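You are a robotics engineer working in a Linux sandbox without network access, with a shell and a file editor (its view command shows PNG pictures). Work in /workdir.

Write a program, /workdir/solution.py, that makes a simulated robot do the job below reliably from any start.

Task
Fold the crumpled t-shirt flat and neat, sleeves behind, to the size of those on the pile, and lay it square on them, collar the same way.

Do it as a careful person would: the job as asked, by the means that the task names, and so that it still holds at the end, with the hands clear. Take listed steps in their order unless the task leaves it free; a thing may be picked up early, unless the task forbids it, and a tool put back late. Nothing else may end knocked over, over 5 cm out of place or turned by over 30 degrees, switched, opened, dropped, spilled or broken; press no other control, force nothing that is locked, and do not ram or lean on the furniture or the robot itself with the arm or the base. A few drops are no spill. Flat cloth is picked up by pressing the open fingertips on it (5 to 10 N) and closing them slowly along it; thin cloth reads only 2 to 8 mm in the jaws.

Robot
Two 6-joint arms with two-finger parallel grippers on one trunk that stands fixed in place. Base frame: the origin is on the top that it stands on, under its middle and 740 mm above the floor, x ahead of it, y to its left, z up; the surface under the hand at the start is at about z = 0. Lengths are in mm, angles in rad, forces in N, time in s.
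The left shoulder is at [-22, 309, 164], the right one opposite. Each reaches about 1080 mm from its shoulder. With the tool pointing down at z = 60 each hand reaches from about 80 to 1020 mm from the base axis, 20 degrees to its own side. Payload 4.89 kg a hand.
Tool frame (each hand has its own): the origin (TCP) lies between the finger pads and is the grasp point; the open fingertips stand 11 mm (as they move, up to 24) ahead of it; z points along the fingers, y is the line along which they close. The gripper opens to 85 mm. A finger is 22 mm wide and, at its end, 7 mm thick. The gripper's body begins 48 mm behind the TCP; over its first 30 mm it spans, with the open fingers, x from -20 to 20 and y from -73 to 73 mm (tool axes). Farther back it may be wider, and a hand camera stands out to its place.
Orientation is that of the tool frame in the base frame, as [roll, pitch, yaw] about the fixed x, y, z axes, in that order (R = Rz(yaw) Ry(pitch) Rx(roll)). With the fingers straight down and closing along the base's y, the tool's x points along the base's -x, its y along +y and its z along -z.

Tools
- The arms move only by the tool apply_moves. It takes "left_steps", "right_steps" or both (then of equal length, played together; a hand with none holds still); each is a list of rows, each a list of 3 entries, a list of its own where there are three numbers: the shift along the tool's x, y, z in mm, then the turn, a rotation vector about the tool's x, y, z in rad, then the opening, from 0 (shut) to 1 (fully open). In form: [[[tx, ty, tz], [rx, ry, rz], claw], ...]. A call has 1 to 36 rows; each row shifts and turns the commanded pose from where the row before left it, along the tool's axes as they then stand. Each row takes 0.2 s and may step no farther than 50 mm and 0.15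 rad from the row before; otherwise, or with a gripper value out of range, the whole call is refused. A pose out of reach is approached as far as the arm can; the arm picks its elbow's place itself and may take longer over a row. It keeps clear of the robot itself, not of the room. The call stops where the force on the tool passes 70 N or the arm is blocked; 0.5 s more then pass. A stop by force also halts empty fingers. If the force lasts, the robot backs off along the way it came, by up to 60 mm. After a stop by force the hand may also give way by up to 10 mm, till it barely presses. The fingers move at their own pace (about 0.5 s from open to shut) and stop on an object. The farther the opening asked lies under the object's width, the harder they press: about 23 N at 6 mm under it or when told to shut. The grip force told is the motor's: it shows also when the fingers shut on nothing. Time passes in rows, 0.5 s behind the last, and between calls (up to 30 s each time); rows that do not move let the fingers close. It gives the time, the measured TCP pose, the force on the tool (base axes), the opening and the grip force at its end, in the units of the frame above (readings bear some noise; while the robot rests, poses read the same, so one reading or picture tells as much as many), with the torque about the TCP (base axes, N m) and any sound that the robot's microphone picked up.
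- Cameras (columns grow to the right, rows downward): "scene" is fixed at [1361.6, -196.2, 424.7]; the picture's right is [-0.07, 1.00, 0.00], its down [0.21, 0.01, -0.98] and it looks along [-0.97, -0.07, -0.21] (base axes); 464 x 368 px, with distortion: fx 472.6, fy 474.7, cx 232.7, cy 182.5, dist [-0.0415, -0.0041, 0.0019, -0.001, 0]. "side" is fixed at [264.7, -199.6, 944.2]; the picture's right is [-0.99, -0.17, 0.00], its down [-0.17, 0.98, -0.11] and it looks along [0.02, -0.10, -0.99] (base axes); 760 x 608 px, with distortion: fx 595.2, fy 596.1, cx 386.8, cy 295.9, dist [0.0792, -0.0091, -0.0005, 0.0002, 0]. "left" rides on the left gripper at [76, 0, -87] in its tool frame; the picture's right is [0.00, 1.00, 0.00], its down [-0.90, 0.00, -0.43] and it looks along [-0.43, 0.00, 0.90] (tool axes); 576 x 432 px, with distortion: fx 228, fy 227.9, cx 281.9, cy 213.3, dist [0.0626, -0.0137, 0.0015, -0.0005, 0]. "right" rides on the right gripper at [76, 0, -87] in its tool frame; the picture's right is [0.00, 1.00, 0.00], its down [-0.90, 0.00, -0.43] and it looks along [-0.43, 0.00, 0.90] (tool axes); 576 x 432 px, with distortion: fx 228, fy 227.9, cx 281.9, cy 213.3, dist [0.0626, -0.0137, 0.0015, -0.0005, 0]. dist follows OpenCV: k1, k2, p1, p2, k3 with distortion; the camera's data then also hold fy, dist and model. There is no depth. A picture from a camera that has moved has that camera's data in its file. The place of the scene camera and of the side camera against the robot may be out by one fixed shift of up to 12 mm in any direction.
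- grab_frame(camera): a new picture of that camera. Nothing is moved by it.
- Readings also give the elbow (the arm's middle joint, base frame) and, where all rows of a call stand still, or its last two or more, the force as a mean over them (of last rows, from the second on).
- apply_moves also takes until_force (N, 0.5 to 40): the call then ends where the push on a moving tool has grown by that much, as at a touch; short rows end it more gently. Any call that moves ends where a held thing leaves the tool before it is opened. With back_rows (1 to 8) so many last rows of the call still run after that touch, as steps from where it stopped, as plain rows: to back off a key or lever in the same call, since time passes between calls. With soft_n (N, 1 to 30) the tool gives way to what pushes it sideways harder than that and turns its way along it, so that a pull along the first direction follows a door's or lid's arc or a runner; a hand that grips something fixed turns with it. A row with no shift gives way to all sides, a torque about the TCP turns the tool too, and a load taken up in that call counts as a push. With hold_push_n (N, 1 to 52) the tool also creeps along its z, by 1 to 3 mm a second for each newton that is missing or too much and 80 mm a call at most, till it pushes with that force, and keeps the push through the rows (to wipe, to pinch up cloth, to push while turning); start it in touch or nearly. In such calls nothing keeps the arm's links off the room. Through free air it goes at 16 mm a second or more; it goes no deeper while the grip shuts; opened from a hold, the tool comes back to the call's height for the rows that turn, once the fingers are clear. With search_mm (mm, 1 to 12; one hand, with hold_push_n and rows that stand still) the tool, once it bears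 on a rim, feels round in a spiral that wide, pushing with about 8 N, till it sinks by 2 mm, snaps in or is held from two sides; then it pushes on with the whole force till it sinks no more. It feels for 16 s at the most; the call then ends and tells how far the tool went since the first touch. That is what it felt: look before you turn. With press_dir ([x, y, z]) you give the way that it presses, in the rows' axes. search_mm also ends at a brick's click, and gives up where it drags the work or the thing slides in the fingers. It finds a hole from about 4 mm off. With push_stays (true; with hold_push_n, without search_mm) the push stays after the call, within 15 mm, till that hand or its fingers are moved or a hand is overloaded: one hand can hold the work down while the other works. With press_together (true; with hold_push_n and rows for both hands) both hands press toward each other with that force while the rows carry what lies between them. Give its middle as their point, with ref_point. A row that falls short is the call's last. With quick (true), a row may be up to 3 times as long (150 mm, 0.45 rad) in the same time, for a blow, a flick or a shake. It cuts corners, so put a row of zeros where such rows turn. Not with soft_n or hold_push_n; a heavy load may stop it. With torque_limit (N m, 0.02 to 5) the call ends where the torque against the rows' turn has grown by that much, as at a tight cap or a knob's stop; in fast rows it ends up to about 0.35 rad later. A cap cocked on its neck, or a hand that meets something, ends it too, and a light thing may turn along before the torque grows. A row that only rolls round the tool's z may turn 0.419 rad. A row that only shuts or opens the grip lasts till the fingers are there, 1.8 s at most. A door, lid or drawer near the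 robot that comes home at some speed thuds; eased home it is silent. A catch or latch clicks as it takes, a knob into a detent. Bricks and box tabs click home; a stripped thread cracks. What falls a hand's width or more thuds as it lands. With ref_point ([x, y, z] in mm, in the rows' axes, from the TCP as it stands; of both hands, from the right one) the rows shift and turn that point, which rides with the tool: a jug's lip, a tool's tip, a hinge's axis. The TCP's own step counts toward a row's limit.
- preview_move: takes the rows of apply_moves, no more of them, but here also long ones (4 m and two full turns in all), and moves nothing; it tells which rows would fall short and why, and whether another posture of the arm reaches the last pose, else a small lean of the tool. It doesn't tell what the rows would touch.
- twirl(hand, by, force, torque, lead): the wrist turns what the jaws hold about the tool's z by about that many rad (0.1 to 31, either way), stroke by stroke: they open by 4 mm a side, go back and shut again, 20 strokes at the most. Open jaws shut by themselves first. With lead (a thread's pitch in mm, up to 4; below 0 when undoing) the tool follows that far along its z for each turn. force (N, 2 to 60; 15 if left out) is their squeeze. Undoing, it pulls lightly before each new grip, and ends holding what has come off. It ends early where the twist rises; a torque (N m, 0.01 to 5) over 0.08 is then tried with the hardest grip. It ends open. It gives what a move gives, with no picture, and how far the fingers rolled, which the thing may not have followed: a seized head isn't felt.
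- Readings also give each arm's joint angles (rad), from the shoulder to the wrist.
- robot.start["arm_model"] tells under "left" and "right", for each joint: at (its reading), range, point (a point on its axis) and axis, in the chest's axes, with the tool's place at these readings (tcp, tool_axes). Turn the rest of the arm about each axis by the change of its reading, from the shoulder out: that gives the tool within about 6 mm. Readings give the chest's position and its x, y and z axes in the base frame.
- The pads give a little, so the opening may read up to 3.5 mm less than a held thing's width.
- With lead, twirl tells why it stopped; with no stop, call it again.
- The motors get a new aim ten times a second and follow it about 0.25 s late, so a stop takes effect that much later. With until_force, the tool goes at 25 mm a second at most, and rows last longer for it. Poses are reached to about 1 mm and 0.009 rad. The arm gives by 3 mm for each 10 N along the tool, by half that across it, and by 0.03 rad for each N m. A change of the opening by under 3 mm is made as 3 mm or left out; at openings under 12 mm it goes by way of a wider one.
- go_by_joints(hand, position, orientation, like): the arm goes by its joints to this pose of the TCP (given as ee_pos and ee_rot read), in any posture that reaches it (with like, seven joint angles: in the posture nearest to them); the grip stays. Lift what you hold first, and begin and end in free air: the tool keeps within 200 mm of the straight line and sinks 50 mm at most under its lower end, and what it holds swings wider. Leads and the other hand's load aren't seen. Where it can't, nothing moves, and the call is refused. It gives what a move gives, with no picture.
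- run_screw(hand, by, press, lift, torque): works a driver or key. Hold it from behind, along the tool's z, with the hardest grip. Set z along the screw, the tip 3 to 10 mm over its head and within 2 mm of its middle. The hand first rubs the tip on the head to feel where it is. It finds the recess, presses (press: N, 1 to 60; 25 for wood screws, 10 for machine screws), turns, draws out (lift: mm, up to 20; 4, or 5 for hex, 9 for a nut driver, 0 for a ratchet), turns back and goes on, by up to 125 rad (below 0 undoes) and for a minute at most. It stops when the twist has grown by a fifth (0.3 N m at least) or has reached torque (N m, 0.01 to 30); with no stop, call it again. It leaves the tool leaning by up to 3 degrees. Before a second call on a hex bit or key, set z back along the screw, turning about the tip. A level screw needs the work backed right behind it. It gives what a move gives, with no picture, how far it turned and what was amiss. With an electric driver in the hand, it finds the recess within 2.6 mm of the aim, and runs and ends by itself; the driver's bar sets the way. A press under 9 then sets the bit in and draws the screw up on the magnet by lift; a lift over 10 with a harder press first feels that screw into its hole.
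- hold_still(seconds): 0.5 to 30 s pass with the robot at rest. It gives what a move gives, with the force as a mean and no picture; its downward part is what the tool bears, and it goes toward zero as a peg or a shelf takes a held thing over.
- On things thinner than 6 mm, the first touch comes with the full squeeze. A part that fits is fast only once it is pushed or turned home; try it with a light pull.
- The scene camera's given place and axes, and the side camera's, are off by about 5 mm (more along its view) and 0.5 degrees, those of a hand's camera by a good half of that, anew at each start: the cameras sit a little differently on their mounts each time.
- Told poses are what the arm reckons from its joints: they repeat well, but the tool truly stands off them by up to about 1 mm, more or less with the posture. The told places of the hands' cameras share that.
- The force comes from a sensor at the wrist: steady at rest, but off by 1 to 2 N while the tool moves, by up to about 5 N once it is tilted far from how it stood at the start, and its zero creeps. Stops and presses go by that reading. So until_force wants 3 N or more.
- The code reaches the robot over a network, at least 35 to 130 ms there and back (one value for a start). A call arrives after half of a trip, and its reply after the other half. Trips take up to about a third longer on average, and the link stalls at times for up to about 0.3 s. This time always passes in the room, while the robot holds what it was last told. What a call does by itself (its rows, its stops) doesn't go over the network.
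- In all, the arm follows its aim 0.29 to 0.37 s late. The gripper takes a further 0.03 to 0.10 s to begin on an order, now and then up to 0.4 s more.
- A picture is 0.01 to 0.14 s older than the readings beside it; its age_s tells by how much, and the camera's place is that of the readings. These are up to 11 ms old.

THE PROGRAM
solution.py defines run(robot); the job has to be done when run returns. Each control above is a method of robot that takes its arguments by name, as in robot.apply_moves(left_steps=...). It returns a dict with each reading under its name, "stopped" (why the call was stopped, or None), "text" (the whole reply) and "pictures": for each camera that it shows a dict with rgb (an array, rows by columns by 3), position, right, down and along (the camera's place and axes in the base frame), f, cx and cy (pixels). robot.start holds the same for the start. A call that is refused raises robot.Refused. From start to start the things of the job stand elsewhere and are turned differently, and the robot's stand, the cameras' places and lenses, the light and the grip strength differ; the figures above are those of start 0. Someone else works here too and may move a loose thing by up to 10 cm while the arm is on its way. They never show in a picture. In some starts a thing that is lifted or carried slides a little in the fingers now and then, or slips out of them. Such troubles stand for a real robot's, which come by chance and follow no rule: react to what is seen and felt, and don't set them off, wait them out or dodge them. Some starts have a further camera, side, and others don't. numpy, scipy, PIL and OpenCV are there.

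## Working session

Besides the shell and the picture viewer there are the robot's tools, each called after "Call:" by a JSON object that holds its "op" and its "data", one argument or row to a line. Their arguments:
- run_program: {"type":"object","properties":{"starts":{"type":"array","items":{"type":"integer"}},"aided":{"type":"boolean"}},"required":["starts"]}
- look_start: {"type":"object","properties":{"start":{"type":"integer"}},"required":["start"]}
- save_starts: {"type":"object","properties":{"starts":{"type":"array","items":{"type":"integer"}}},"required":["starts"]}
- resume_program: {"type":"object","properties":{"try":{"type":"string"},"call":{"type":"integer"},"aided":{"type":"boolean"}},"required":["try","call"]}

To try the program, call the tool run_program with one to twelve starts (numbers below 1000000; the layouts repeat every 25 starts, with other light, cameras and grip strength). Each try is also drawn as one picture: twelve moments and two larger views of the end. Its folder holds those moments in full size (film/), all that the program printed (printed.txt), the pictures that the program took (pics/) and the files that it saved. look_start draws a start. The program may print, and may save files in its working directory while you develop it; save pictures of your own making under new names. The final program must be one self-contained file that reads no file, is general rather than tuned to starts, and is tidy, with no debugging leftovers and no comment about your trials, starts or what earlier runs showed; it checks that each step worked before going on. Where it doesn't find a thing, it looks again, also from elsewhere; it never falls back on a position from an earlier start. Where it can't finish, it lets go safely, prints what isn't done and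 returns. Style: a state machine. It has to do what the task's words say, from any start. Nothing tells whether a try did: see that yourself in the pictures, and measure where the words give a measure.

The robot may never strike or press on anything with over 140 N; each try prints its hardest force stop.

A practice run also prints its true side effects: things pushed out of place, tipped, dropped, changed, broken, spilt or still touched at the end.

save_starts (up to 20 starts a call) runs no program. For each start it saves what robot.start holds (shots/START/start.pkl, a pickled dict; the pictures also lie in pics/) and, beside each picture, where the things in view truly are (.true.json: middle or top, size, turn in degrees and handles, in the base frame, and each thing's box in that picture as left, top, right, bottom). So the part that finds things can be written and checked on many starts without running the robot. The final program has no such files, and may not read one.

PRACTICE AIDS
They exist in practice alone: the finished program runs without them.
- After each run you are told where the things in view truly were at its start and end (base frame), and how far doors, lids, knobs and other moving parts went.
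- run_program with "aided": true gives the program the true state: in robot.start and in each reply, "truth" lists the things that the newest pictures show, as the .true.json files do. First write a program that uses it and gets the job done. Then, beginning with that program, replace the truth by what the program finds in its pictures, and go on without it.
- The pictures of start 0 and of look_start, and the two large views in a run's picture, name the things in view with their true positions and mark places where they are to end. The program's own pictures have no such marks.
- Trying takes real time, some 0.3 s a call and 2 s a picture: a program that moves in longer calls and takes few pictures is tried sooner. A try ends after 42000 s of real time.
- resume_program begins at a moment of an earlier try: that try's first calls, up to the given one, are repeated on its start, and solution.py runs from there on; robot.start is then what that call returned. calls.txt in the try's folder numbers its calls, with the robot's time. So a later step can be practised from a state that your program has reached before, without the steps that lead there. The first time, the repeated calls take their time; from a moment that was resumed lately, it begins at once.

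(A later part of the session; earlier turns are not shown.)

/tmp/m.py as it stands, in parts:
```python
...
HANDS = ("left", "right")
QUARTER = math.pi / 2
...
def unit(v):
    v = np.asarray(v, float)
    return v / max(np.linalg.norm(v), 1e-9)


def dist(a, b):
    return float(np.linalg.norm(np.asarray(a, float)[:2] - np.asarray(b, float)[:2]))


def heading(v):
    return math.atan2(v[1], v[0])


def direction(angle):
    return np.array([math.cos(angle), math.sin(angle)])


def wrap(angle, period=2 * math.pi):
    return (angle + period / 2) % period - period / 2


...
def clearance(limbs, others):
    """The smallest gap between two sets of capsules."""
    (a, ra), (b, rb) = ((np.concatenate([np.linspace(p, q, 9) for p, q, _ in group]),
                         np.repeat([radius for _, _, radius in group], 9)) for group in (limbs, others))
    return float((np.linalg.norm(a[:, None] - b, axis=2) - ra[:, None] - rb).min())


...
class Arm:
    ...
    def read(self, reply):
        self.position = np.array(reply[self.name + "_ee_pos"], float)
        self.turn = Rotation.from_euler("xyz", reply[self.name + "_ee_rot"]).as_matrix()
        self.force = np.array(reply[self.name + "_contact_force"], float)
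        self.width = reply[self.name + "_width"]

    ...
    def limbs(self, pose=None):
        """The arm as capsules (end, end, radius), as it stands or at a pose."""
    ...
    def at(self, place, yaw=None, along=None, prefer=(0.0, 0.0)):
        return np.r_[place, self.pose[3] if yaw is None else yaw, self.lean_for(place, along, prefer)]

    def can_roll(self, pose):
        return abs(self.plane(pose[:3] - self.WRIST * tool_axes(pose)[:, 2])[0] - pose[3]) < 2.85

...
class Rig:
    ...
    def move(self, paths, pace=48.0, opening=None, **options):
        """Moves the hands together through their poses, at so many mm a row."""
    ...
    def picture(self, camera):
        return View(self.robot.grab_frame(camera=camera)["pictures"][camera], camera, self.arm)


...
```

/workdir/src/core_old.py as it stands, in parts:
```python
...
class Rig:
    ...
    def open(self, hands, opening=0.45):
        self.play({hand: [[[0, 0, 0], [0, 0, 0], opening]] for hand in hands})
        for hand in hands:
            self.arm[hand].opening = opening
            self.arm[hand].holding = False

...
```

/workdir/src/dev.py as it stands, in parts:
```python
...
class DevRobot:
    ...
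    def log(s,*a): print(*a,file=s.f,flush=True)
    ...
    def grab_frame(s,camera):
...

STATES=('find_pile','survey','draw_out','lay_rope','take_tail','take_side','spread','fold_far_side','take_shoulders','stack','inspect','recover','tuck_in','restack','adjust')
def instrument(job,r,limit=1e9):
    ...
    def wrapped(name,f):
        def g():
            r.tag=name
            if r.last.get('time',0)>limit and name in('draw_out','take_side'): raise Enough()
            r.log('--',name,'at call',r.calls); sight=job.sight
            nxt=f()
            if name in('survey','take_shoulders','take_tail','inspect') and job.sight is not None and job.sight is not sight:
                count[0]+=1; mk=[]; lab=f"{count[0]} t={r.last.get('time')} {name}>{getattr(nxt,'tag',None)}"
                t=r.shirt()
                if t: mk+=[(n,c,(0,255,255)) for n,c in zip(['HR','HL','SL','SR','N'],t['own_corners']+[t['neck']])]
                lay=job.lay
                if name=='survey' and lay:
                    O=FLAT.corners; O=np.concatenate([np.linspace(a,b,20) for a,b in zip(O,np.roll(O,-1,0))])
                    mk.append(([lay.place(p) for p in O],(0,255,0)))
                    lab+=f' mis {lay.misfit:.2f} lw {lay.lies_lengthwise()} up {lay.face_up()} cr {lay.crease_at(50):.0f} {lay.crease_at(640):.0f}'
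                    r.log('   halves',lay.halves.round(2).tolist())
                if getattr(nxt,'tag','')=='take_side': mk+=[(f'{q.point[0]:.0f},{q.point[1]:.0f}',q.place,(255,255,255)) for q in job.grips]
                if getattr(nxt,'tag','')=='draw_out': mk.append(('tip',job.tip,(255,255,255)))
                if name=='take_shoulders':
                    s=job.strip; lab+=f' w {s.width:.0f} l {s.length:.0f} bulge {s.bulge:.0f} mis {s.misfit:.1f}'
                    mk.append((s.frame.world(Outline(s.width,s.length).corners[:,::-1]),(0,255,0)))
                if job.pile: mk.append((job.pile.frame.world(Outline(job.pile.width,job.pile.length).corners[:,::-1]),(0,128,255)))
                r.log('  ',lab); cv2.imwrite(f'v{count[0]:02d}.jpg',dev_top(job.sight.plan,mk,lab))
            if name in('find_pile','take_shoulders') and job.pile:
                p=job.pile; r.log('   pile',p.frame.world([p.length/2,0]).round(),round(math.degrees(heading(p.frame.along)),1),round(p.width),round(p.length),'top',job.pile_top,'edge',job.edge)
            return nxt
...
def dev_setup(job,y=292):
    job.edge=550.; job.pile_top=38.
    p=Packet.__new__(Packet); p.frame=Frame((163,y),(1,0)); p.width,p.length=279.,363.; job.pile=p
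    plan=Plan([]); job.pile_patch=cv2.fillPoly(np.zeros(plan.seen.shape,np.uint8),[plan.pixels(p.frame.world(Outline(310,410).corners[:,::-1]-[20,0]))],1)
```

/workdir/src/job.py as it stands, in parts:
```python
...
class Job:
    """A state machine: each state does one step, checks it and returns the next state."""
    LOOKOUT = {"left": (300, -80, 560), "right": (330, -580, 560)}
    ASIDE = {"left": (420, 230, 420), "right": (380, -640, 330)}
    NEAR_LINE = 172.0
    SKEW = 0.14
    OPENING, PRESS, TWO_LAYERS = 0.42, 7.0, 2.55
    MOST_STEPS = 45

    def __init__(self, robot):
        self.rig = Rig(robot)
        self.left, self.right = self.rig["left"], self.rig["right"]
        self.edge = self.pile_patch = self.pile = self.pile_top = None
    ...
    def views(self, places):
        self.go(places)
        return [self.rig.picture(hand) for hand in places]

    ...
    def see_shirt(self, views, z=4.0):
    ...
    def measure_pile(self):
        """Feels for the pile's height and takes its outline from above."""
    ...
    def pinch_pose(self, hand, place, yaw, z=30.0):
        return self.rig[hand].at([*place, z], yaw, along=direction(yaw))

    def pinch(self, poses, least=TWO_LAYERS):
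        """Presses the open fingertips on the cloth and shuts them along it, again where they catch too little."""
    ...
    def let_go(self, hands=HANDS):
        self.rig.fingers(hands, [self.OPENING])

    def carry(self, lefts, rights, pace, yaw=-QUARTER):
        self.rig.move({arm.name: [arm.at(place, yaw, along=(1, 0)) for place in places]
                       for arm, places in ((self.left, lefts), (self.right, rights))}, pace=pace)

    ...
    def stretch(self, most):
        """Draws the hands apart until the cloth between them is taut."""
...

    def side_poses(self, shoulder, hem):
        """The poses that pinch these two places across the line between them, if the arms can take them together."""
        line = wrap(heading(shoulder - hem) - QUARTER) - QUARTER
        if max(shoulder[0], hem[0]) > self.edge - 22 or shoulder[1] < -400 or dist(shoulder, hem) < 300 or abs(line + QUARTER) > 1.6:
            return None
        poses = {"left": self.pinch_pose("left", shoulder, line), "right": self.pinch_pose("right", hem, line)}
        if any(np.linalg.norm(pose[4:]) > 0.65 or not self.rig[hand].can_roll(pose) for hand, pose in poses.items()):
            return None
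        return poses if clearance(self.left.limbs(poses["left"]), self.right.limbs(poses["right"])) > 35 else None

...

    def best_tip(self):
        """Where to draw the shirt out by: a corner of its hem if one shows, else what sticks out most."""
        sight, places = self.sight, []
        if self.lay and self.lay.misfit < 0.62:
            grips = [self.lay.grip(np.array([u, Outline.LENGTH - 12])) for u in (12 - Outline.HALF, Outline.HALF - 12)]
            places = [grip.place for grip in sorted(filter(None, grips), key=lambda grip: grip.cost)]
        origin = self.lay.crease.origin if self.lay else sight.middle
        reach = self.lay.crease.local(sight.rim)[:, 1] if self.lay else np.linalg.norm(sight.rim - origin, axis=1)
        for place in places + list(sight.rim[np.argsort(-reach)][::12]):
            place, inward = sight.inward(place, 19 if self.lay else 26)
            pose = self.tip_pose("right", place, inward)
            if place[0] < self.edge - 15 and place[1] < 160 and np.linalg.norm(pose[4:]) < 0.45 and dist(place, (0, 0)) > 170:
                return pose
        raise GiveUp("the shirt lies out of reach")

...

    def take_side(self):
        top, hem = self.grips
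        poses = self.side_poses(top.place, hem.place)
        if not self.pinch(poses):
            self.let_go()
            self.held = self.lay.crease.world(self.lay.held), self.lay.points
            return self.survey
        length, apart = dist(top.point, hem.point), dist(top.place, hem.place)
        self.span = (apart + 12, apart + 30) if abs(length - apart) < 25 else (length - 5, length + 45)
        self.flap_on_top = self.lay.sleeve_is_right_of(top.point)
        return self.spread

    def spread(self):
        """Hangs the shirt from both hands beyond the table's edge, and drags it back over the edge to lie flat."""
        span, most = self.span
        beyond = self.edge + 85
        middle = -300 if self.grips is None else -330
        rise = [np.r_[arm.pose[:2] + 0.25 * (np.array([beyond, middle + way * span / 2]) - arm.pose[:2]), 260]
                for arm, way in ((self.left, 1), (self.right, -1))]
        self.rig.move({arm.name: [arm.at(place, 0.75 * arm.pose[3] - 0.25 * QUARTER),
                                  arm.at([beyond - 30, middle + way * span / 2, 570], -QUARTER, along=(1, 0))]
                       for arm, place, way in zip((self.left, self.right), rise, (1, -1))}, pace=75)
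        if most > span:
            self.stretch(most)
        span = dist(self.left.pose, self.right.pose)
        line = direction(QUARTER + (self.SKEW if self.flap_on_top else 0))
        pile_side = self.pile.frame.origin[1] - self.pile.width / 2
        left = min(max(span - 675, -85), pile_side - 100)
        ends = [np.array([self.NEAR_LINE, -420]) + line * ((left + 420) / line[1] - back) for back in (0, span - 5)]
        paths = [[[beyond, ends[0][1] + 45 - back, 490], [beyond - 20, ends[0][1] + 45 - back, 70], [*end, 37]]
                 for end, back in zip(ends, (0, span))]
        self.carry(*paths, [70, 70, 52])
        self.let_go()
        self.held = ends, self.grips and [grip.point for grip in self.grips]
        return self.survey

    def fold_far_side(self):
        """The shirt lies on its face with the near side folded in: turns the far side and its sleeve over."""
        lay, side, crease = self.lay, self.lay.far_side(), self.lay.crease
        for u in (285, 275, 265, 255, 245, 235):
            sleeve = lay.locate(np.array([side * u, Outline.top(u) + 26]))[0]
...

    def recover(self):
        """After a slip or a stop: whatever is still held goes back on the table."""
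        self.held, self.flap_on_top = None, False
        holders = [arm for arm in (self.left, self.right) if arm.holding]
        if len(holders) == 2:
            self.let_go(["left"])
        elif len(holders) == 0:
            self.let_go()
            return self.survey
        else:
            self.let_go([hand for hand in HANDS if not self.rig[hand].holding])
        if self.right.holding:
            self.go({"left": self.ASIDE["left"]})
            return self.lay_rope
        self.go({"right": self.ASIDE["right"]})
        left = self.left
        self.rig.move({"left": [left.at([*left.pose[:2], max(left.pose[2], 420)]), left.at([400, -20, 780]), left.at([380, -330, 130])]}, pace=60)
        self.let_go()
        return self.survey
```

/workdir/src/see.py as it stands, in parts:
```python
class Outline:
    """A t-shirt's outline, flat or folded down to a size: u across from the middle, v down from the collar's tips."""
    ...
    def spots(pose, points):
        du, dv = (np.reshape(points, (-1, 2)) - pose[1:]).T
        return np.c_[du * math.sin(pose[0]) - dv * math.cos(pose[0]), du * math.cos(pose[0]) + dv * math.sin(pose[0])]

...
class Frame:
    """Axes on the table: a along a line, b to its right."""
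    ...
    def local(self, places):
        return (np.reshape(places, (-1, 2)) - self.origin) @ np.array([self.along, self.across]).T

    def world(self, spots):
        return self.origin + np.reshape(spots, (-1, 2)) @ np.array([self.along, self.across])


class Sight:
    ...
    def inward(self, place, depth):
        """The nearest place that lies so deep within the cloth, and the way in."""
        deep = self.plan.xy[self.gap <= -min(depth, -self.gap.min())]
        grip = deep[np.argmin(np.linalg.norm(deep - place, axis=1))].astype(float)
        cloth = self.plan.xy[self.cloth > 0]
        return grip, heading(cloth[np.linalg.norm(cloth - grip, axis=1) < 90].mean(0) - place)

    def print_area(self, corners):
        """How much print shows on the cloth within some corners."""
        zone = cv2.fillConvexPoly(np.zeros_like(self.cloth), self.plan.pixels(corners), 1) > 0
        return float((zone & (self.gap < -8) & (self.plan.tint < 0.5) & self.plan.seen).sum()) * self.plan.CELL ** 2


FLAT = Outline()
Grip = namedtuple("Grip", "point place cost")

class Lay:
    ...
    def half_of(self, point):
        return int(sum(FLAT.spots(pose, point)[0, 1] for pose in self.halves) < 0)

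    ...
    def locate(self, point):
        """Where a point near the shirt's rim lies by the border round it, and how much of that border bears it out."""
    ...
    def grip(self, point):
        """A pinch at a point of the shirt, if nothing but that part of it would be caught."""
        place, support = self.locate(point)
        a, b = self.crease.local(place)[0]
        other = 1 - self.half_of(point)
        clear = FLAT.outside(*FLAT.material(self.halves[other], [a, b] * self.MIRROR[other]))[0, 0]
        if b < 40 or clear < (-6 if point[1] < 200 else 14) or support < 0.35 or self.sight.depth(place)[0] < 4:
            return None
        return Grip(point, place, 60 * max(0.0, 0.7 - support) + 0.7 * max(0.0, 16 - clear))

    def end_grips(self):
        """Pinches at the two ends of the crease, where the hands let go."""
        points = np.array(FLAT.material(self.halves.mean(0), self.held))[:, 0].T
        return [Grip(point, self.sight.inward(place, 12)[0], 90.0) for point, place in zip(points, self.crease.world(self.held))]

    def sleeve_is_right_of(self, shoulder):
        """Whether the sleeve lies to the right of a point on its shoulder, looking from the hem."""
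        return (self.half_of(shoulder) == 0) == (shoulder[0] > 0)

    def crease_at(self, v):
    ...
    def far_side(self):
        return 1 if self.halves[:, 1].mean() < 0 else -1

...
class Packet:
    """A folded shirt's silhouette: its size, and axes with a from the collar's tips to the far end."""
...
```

View /workdir/view/a.png

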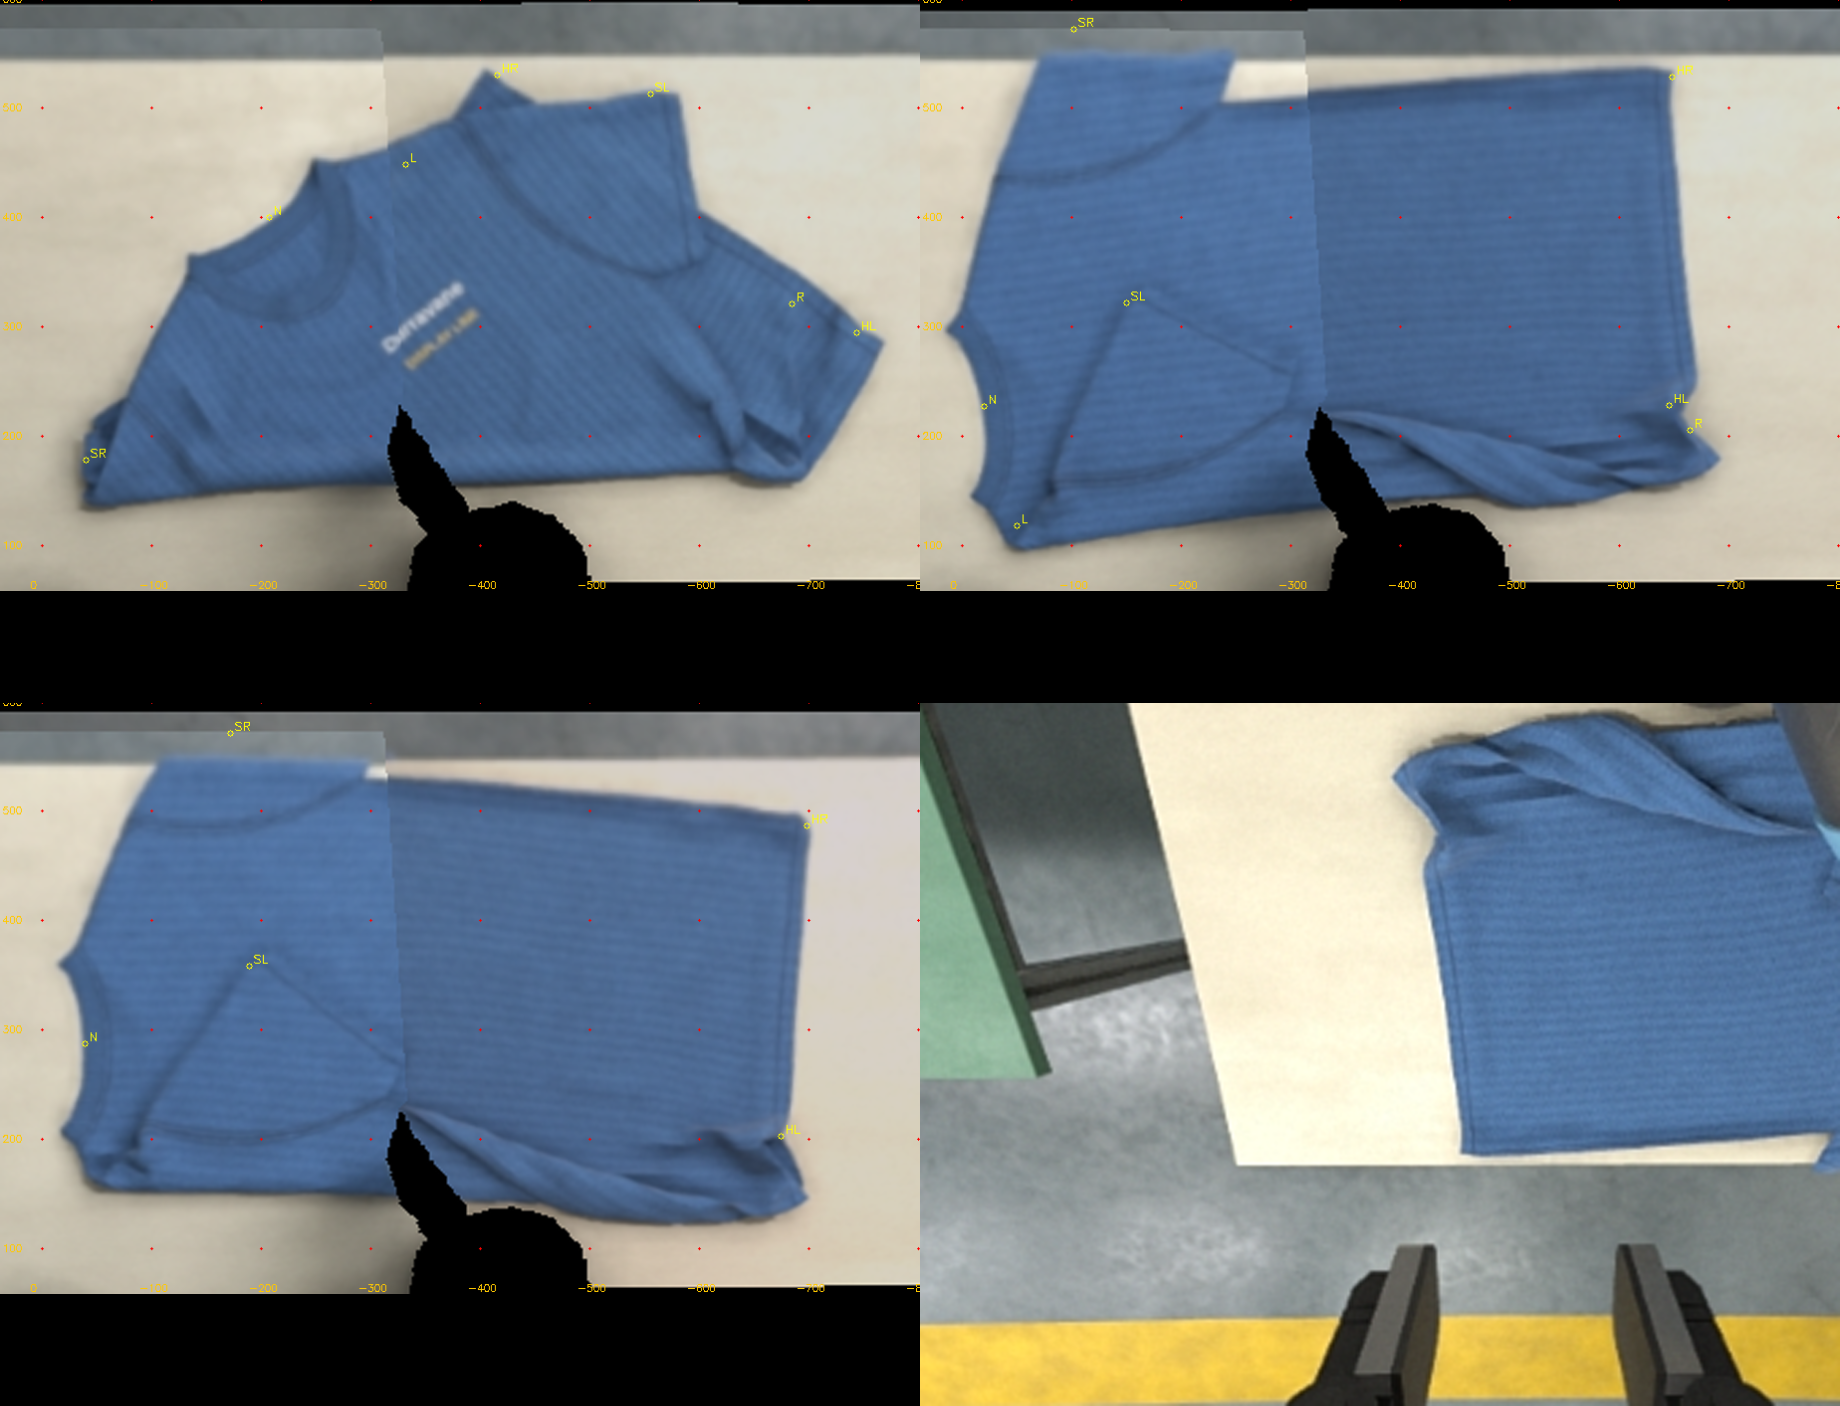

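```bash
cd /workdir; cp src/job.py src/job_P.py; python3 - <<'E'
import re
s=open('src/see.py').read()
s=s.replace('Grip = namedtuple("Grip", "point place cost")','Grip = namedtuple("Grip", "point place half cost")')
s=s.replace("return Grip(point, place, 60 * max","return Grip(point, place, 1 - other, 60 * max")
s=s.replace("        return [Grip(point, self.sight.inward(place, 12)[0], 90.0) for point, place in zip(points, self.crease.world(self.held))]",
"        return [Grip(point, self.sight.inward(place, 12)[0], self.half_of(point), 90.0)\n                for point, place in zip(points, self.crease.world(self.held))]")
s=s.replace('''    def sleeve_is_right_of(self, shoulder):
        """Whether the sleeve lies to the right of a point on its shoulder, looking from the hem."""
        return (self.half_of(shoulder) == 0) == (shoulder[0] > 0)
''','''    def downward(self, half):
        """The heading from the collar to the hem, on one half."""
        return heading(np.subtract(*self.crease.world(FLAT.spots(self.halves[half], [(0, 1), (0, 0)]) * self.MIRROR[half])))
''')
s=s.replace('''    def print_area(self, corners):''','''    def end(self, frame):
        """The middle of the far end of a strip that runs along some axes."""
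        a, b = frame.local(self.rim).T
        last = np.median(a[(a > a.max() - 55) & (np.abs(b - np.median(b[a > a.max() - 55])) < 90)])
        sides = b[(a > last - 90) & (a < last - 20)]
        return frame.world([last, np.percentile(sides, [25, 75]).mean()])[0]

    def print_area(self, corners):''')
open('src/see.py','w').write(s)

s=open('src/job.py').read()
a=s.index("    def side_poses("); b=s.index("    def best_tip(")
s=s[:a]+'''    def side_poses(self, top, hem):
        """The poses that pinch a shoulder and the hem across the shirt's length, if the arms can take them together."""
        line = wrap(heading(top.place - hem.place) - QUARTER)
        if max(top.place[0], hem.place[0]) > self.edge - 22 or top.place[1] < -400 or dist(top.place, hem.place) < 300 or abs(line) > 1.6:
            return None
        poses = {hand: self.pinch_pose(hand, grip.place, np.clip(wrap(self.lay.downward(grip.half) + QUARTER), -1.5, 1.5) - QUARTER)
                 for hand, grip in zip(HANDS, (top, hem))}
        if any(np.linalg.norm(pose[4:]) > 0.65 or not self.rig[hand].can_roll(pose) for hand, pose in poses.items()):
            return None
        return poses if clearance(self.left.limbs(poses["left"]), self.right.limbs(poses["right"])) > 35 else None

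    def side_grips(self):
        """The best pinches on one shoulder and on the hem's corner below it."""
        fold, corner, pairs = self.pile.width / 2, np.array([Outline.HALF, Outline.LENGTH]), []
        for side in (1, -1):
            tops = [(u, Outline.top(u) + 21) for u in (fold, fold - 30, 175, 205, 250, 300)]
            hems = [(u, Outline.LENGTH - 20) for u in (216, 200, 180, fold)] + [(216, v) for v in (600, 560, 520)]
            tops, hems = ([grip for grip in (self.lay.grip(np.array([side * u, v])) for u, v in points) if grip] for points in (tops, hems))
            for grip in self.lay.end_grips():
                if dist(grip.point, corner * [side, 1]) < 75:
                    hems.append(grip)
                elif side * grip.point[0] > 100 and grip.point[1] < Outline.top(grip.point[0]) + 50:
                    tops.append(grip)
            for top in tops:
                for hem in hems:
                    inset = corner - np.abs(hem.point)
                    off = abs(abs(top.point[0]) - fold) + inset[1] + inset[0] * (0.3 if top.half == hem.half else 1.5)
                    pairs.append((top.cost + hem.cost + 0.6 * off, top, hem))
        for _, top, hem in sorted(pairs, key=lambda pair: pair[0]):
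            if self.side_poses(top, hem):
                return top, hem
        return None

'''+s[b:]
a=s.index("    def take_side("); b=s.index("    def recover(")
s=s[:a]+'''    def take_side(self):
        top, hem = self.grips
        if not self.pinch(self.side_poses(top, hem)):
            self.let_go()
            self.held = self.lay.crease.world(self.lay.held), self.lay.points
            return self.survey
        length, apart = dist(top.point, hem.point), dist(top.place, hem.place)
        self.span = (apart + 12, apart + 30) if abs(length - apart) < 25 else (length - 5, length + 45)
        sleeve_falls_on_top = (top.half == 0) == (top.point[0] > 0)
        untwisted = top.half == hem.half or abs(hem.point[0]) > Outline.HALF - 40
        self.flap_on_top = (sleeve_falls_on_top and untwisted and abs(abs(top.point[0]) - self.pile.width / 2) < 12
                            and hem.point[1] > Outline.LENGTH - 65)
        return self.spread

    def spread(self):
        """Hangs the shirt from both hands beyond the table's edge, and drags it back over the edge to lie flat."""
        span, most = self.span
        beyond = self.edge + 85
        middle = -300 if self.grips is None else -330
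        rise = [np.r_[arm.pose[:2] + 0.25 * (np.array([beyond, middle + way * span / 2]) - arm.pose[:2]), 260]
                for arm, way in ((self.left, 1), (self.right, -1))]
        self.rig.move({arm.name: [arm.at(place, 0.75 * arm.pose[3] - 0.25 * QUARTER),
                                  arm.at([beyond - 30, middle + way * span / 2, 570], -QUARTER, along=(1, 0))]
                       for arm, place, way in zip((self.left, self.right), rise, (1, -1))}, pace=75)
        if most > span:
            self.stretch(most)
        span = dist(self.left.pose, self.right.pose)
        points = self.grips and np.abs([grip.point for grip in self.grips])
        flap = points[1, 0] - self.pile.width / 2 if self.flap_on_top else 0.0
        line = Frame((self.NEAR_LINE, -420), direction(QUARTER + (self.SKEW if self.flap_on_top else 0)))
        top = min(max(span - 675, -85), self.pile_side() - 100) + 420
        hem = top + 5 - math.sqrt(span ** 2 - flap ** 2)
        ends = line.world([(top, 0), (hem, -flap)])
        self.carry(*[[[beyond, ends[0, 1] + 45 - back, 490], [beyond - 20, ends[0, 1] + 45 - back, 70], [*end, 37]]
                     for end, back in zip(ends, (0, span))], [70, 70, 52])
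        if flap > self.RIDGE + 8:
            self.turn_over({"right": line.world([hem, flap - 2 * self.RIDGE])[0]})
        if self.flap_on_top:
            points[1, 0] -= flap
        self.let_go()
        self.held = line.world([(top, 0), (hem, 0)]), points
        return self.survey

    def turn_over(self, ends):
        """Carries held edges in an arc to these places, the fingers ending turned toward the new fold."""
        paths = {}
        for hand, end in ends.items():
            arm = self.rig[hand]
            back = arm.pose[:2] - end
            paths[hand] = [arm.at([*(end + back * (1 + math.cos(t)) / 2), 38 + 0.42 * np.linalg.norm(back) * math.sin(t)],
                                  prefer=unit(back) * 0.45 * t / math.pi) for t in np.linspace(0, math.pi, 6)[1:]]
        self.rig.move(paths, pace=35)

    def fold_far_side(self):
        """The shirt lies on its face with the near side folded in: turns the far side and its sleeve over."""
        lay, side, crease = self.lay, self.lay.far_side(), self.lay.crease
        for u in (285, 275, 265, 255, 245, 235):
            sleeve = lay.locate(np.array([side * u, Outline.top(u) + 26]))[0]
            if sleeve[0] < self.edge - 22:
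                break
        for u in (220, 210, 200, 190, 180):
            corner = lay.locate(np.array([side * u, Outline.LENGTH - 22]))[0]
            if corner[0] < self.edge - 22:
                break
        places = dict(zip(HANDS, (sleeve, corner)))
        if not self.pinch({hand: self.pinch_pose(hand, place, heading(-crease.along)) for hand, place in places.items()}):
            self.let_go()
            self.held, self.flap_on_top = (crease.world(lay.held), lay.points), True
            return self.survey
        self.turn_over({hand: crease.world(crease.local(place) * [1, -1] + [0, 2 * self.pile.width + 22])[0]
                        for hand, place in places.items()})
        self.let_go()
        return self.take_shoulders

    GRIP_IN, GRIP_DOWN, RIDGE = 15.0, 14.0, 26.0
    LOOP, FOLD_IN, FOLD_SIDE, LAY_END = 35.0, 12.0, 22.0, 5.0

    def take_shoulders(self):
        """Checks the long strip that the shirt now is, and pinches its two shoulders."""
        self.sight = self.see_shirt(self.views(self.LOOKOUT), 8.0)
        self.strip = strip = Packet(self.sight, collar=self.lay.crease.along)
        if not self.strip_is_neat():
            self.held = self.lay.crease.world(self.lay.held), self.lay.points
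            return self.survey
        self.half_span, self.rolls = strip.width / 2 - self.GRIP_IN, (QUARTER, QUARTER)
        self.shoulder = Outline.top(strip.width / 2) + self.GRIP_DOWN
        if not self.pinch(dict(zip(HANDS, self.pair(strip.frame, self.shoulder, 30)))):
            self.let_go()
            return self.take_shoulders
        return self.fold_across

    def strip_is_neat(self):
        strip = self.strip
        return abs(strip.width - self.pile.width) < 20 and strip.bulge < 20 and abs(strip.length - Outline.LENGTH) < 35

    def pile_side(self):
        return self.pile.frame.world([(a, self.pile.width / 2) for a in (0, self.pile.length)])[:, 1].min()

    def pair(self, frame, a, z, lean=(0.0, 0.0)):
        """Poses for both hands on a line across some axes, which point the way that the held cloth trails."""
        along = wrap(heading(frame.along) + 2.0) - 2.0
        return [arm.at([*frame.world([a, way * self.half_span])[0], z], along + roll, prefer=lean)
                for arm, way, roll in zip((self.left, self.right), (1, -1), self.rolls)]

    def sweep(self, pairs, pace):
        self.rig.move(dict(zip(HANDS, zip(*pairs))), pace=pace)

    def fold_across(self):
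        """Draws the strip to the middle of the table, its hem trailing, and lays the upper half back over the lower."""
        turn = Frame((345, self.pile_side() - 25), (0, -1))
        first = self.pair(self.strip.frame, self.shoulder - 25, 130)
        self.half_span += 4
        self.sweep([first, self.pair(turn, 70, 400), self.pair(turn, 0, 445), self.pair(turn, 0, 345)], [35, 48, 30, 35])
        self.sight = self.see_shirt([self.rig.picture(hand) for hand in HANDS], 6.0)
        hem = self.sight.end(turn)
        axis = Frame(hem, hem - turn.origin)
        end = 2 * self.pile.length - (Outline.LENGTH - self.LOOP) - self.shoulder - 8
        radius = self.pile.length - self.shoulder
        self.sweep([self.pair(axis, end - radius + r * math.sin(t), 37 + r * math.cos(t))
                    for t, r in ((t, radius * (1 - 0.08 * math.sin(2 * t))) for t in np.linspace(0, QUARTER, 7)[1:])], 40)
        self.hanging()
        self.let_go()
        self.hem = axis
        return self.take_fold

    def take_fold(self):
        """Checks the packet that the shirt now is, and pinches the two ends of its fold."""
        middle = self.hem.world([-130, 0])[0]
        self.go({"left": [*middle, 450], "right": [450, middle[1] - 330, 330]})
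        self.measure_pile()
        self.sight = self.see_shirt(self.views({"left": [middle[0] + 20, middle[1] + 70, 530]}), 12.0)
        self.packet = packet = Packet(self.sight, collar=self.hem.along)
        self.fold = Frame(packet.frame.world([packet.length, 0])[0], -packet.frame.along)
        self.half_span, self.rolls = packet.width / 2 - self.FOLD_SIDE, (QUARTER, QUARTER)
        if not self.pinch(dict(zip(HANDS, self.pair(self.fold, self.FOLD_IN, 33)))):
            self.let_go()
            return self.take_fold
        return self.stack

    def stack(self):
        """Hangs the packet by its fold over the pile's collar end and lays it down, the fold last."""
        length, top = self.pile.length, self.pile_top
        pile = Frame(self.pile.frame.world([length, 0])[0], -self.pile.frame.along)
        hang = top + length + 25
        first = self.pair(self.fold, -10, 130 + self.left.pose[2] - 30)
        between = Frame((self.fold.origin + pile.world([length / 2, 0])[0]) / 2, self.fold.along + 0.6 * pile.along)
        self.half_span += 3
        self.sweep([first, self.pair(between, 0, hang + 45), self.pair(pile, length - 100, hang + 45, (-0.8, 0.2)),
                    self.pair(pile, length - 25, hang + 30, (-1.0, 0.25))], [30, 48, 40, 20])
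        self.hanging()
        self.sweep([self.pair(pile, length - 35, hang, (-1.0, 0.25)), self.pair(pile, length - 98, hang - 62, (-0.95, 0.2)),
                    self.pair(pile, 40, top + 100, (-0.6, 0)), self.pair(pile, -self.LAY_END, top + 42, (-0.5, 0))], [20, 25, 35, 20])
        self.hanging()
        self.let_go()
        self.sweep([self.pair(pile, -self.LAY_END - 35, top + 100, (-0.5, 0))], 30)
        return self.inspect

    def hanging(self):
        pass

    def inspect(self):
        middle = self.pile.frame.world([self.pile.length / 2, 0])[0]
        self.go({"left": [middle[0] + 20, middle[1] - 20, 530], "right": [470, -150, 330]})
        self.rig.picture("left")
        return None

'''+s[b:]
s=s.replace("NEAR_LINE = 172.0","NEAR_LINE = 176.0")
open('src/job.py','w').write(s)

s=open('src/dev.py').read()
s=s.replace("'take_shoulders','stack',","'take_shoulders','fold_across','take_fold','stack',")
s=s.replace("if name in('survey','take_shoulders','take_tail','inspect')","if name in('survey','take_shoulders','take_tail','inspect','fold_across','take_fold')")
s=s.replace("""                if name=='take_shoulders':
                    s=job.strip;""","""                if name=='fold_across': mk.append(('hem',job.hem.origin,(255,255,255))); lab+=f' hem {job.hem.origin.round()} {math.degrees(heading(job.hem.along)):.1f}'
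                if name in('take_shoulders','take_fold'):
                    s=job.strip if name=='take_shoulders' else job.packet;""")
s=s.replace("if name in('find_pile','take_shoulders') and job.pile","if name in('find_pile','take_fold') and job.pile")
open('src/dev.py','w').write(s)
E
cat > src/e7.py <<'E'

def run(robot):
    r=DevRobot(robot); r.log(time.ctime()); r.limit=190
    job=Job(r); dev_setup(job); rig=job.rig
    for a in rig.arm.values(): a.opening=0.42
    job.held=np.array([[172.,-18],[172.,-669]]),None
    go=job.go
    def go1(*a,**k): job.go=go
    job.go=go1
    job.strip_is_neat=lambda: True
    def hanging():
        for c in ('right','left','scene'): r.grab_frame(camera=c)
    job.hanging=hanging
    inspect=job.inspect
    def inspect2():
        inspect(); r.grab_frame(camera='scene')
    job.inspect=inspect2
    job.recover=lambda: None
    instrument(job,r,limit=62)
    try: job.run(job.survey)
    except (Enough,GiveUp) as e: r.log('END',repr(e))
    except Exception:
        import traceback; r.log(traceback.format_exc()); print('crash')
    r.log(time.ctime())
E
cat tools/t13.py
```

```text
import sys; sys.path.insert(0,'tools')
from lib import *
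m=module(('core','see','job','dev'))
cases=[('008_start0',7,[(173,33),(173,-669)],None),('008_start8',7,[(173,33),(173,-669)],None),('008_start6',7,[(173,-10),(173,-669)],None),('008_start1',None,[(173,-10),(173,-669)],None),
('008_start12',7,[(172,-18),(172,-669)],None),('008_start6',17,[(173,-86),(172,-634)],[(-136,58),(-180,641)]),('008_start10',15,[(172,-66),(173,-670)],[(-136,58),(-136,641)]),('011_start12',5,[(171,-68),(172,-668)],[(-140,60),(-140,641)]),('008_start4',None,[(173,30),(173,-669)],None)]
ims=[]
d=pickle.load(open('shots/0/start.pkl','rb'))
for run,n,held,pts in cases:
    fs=sorted(glob.glob(f'runs/{run}/p*survey*')); fs=[f for f in fs if int(f.split('/p')[1][:3]) in (n,n+1)] if n else fs[2:4] if '1' in run[-1] else fs[4:6]
    for f in fs:
        p=loadp(f); p['state'].setdefault('arm_model',d['arm_model'])
    V=[]
    for f in fs:
        p=loadp(f); st={**d,**p['state']}; V.append(m.View(p,p['camera'],{h:m.Arm(h,st) for h in m.HANDS}))
    job=m.Job(type('R',(),{'start':st})); m.dev_setup(job)
    job.sight=job.see_shirt(V); job.lay=lay=m.Lay(job.sight,np.array(held,float),pts); g=job.side_grips()
    mk=truthmarks(st)+laymarks(m,lay)+[(f'{q.point[0]:.0f},{q.point[1]:.0f}',q.place,(255,255,255)) for q in g or ()]
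    far=None
    if g:
        t=g[0]; o=lay.place(t.point+[np.sign(t.point[0])*5,0])-lay.place(t.point); dn=lay.place(t.point)-lay.place(t.point+[0,5]); far=(lay.sleeve_is_right_of(t.point),o@(dn[::-1]*[1,-1])>0)
    ims.append(top(job.sight.plan,mk,1.0,f'{run} {lay.misfit:.2f} {far}',box=(50,620,-850,200)))
    print(run,far,g)
cv2.imwrite('view/a.png',sheet(ims,3,600))
```

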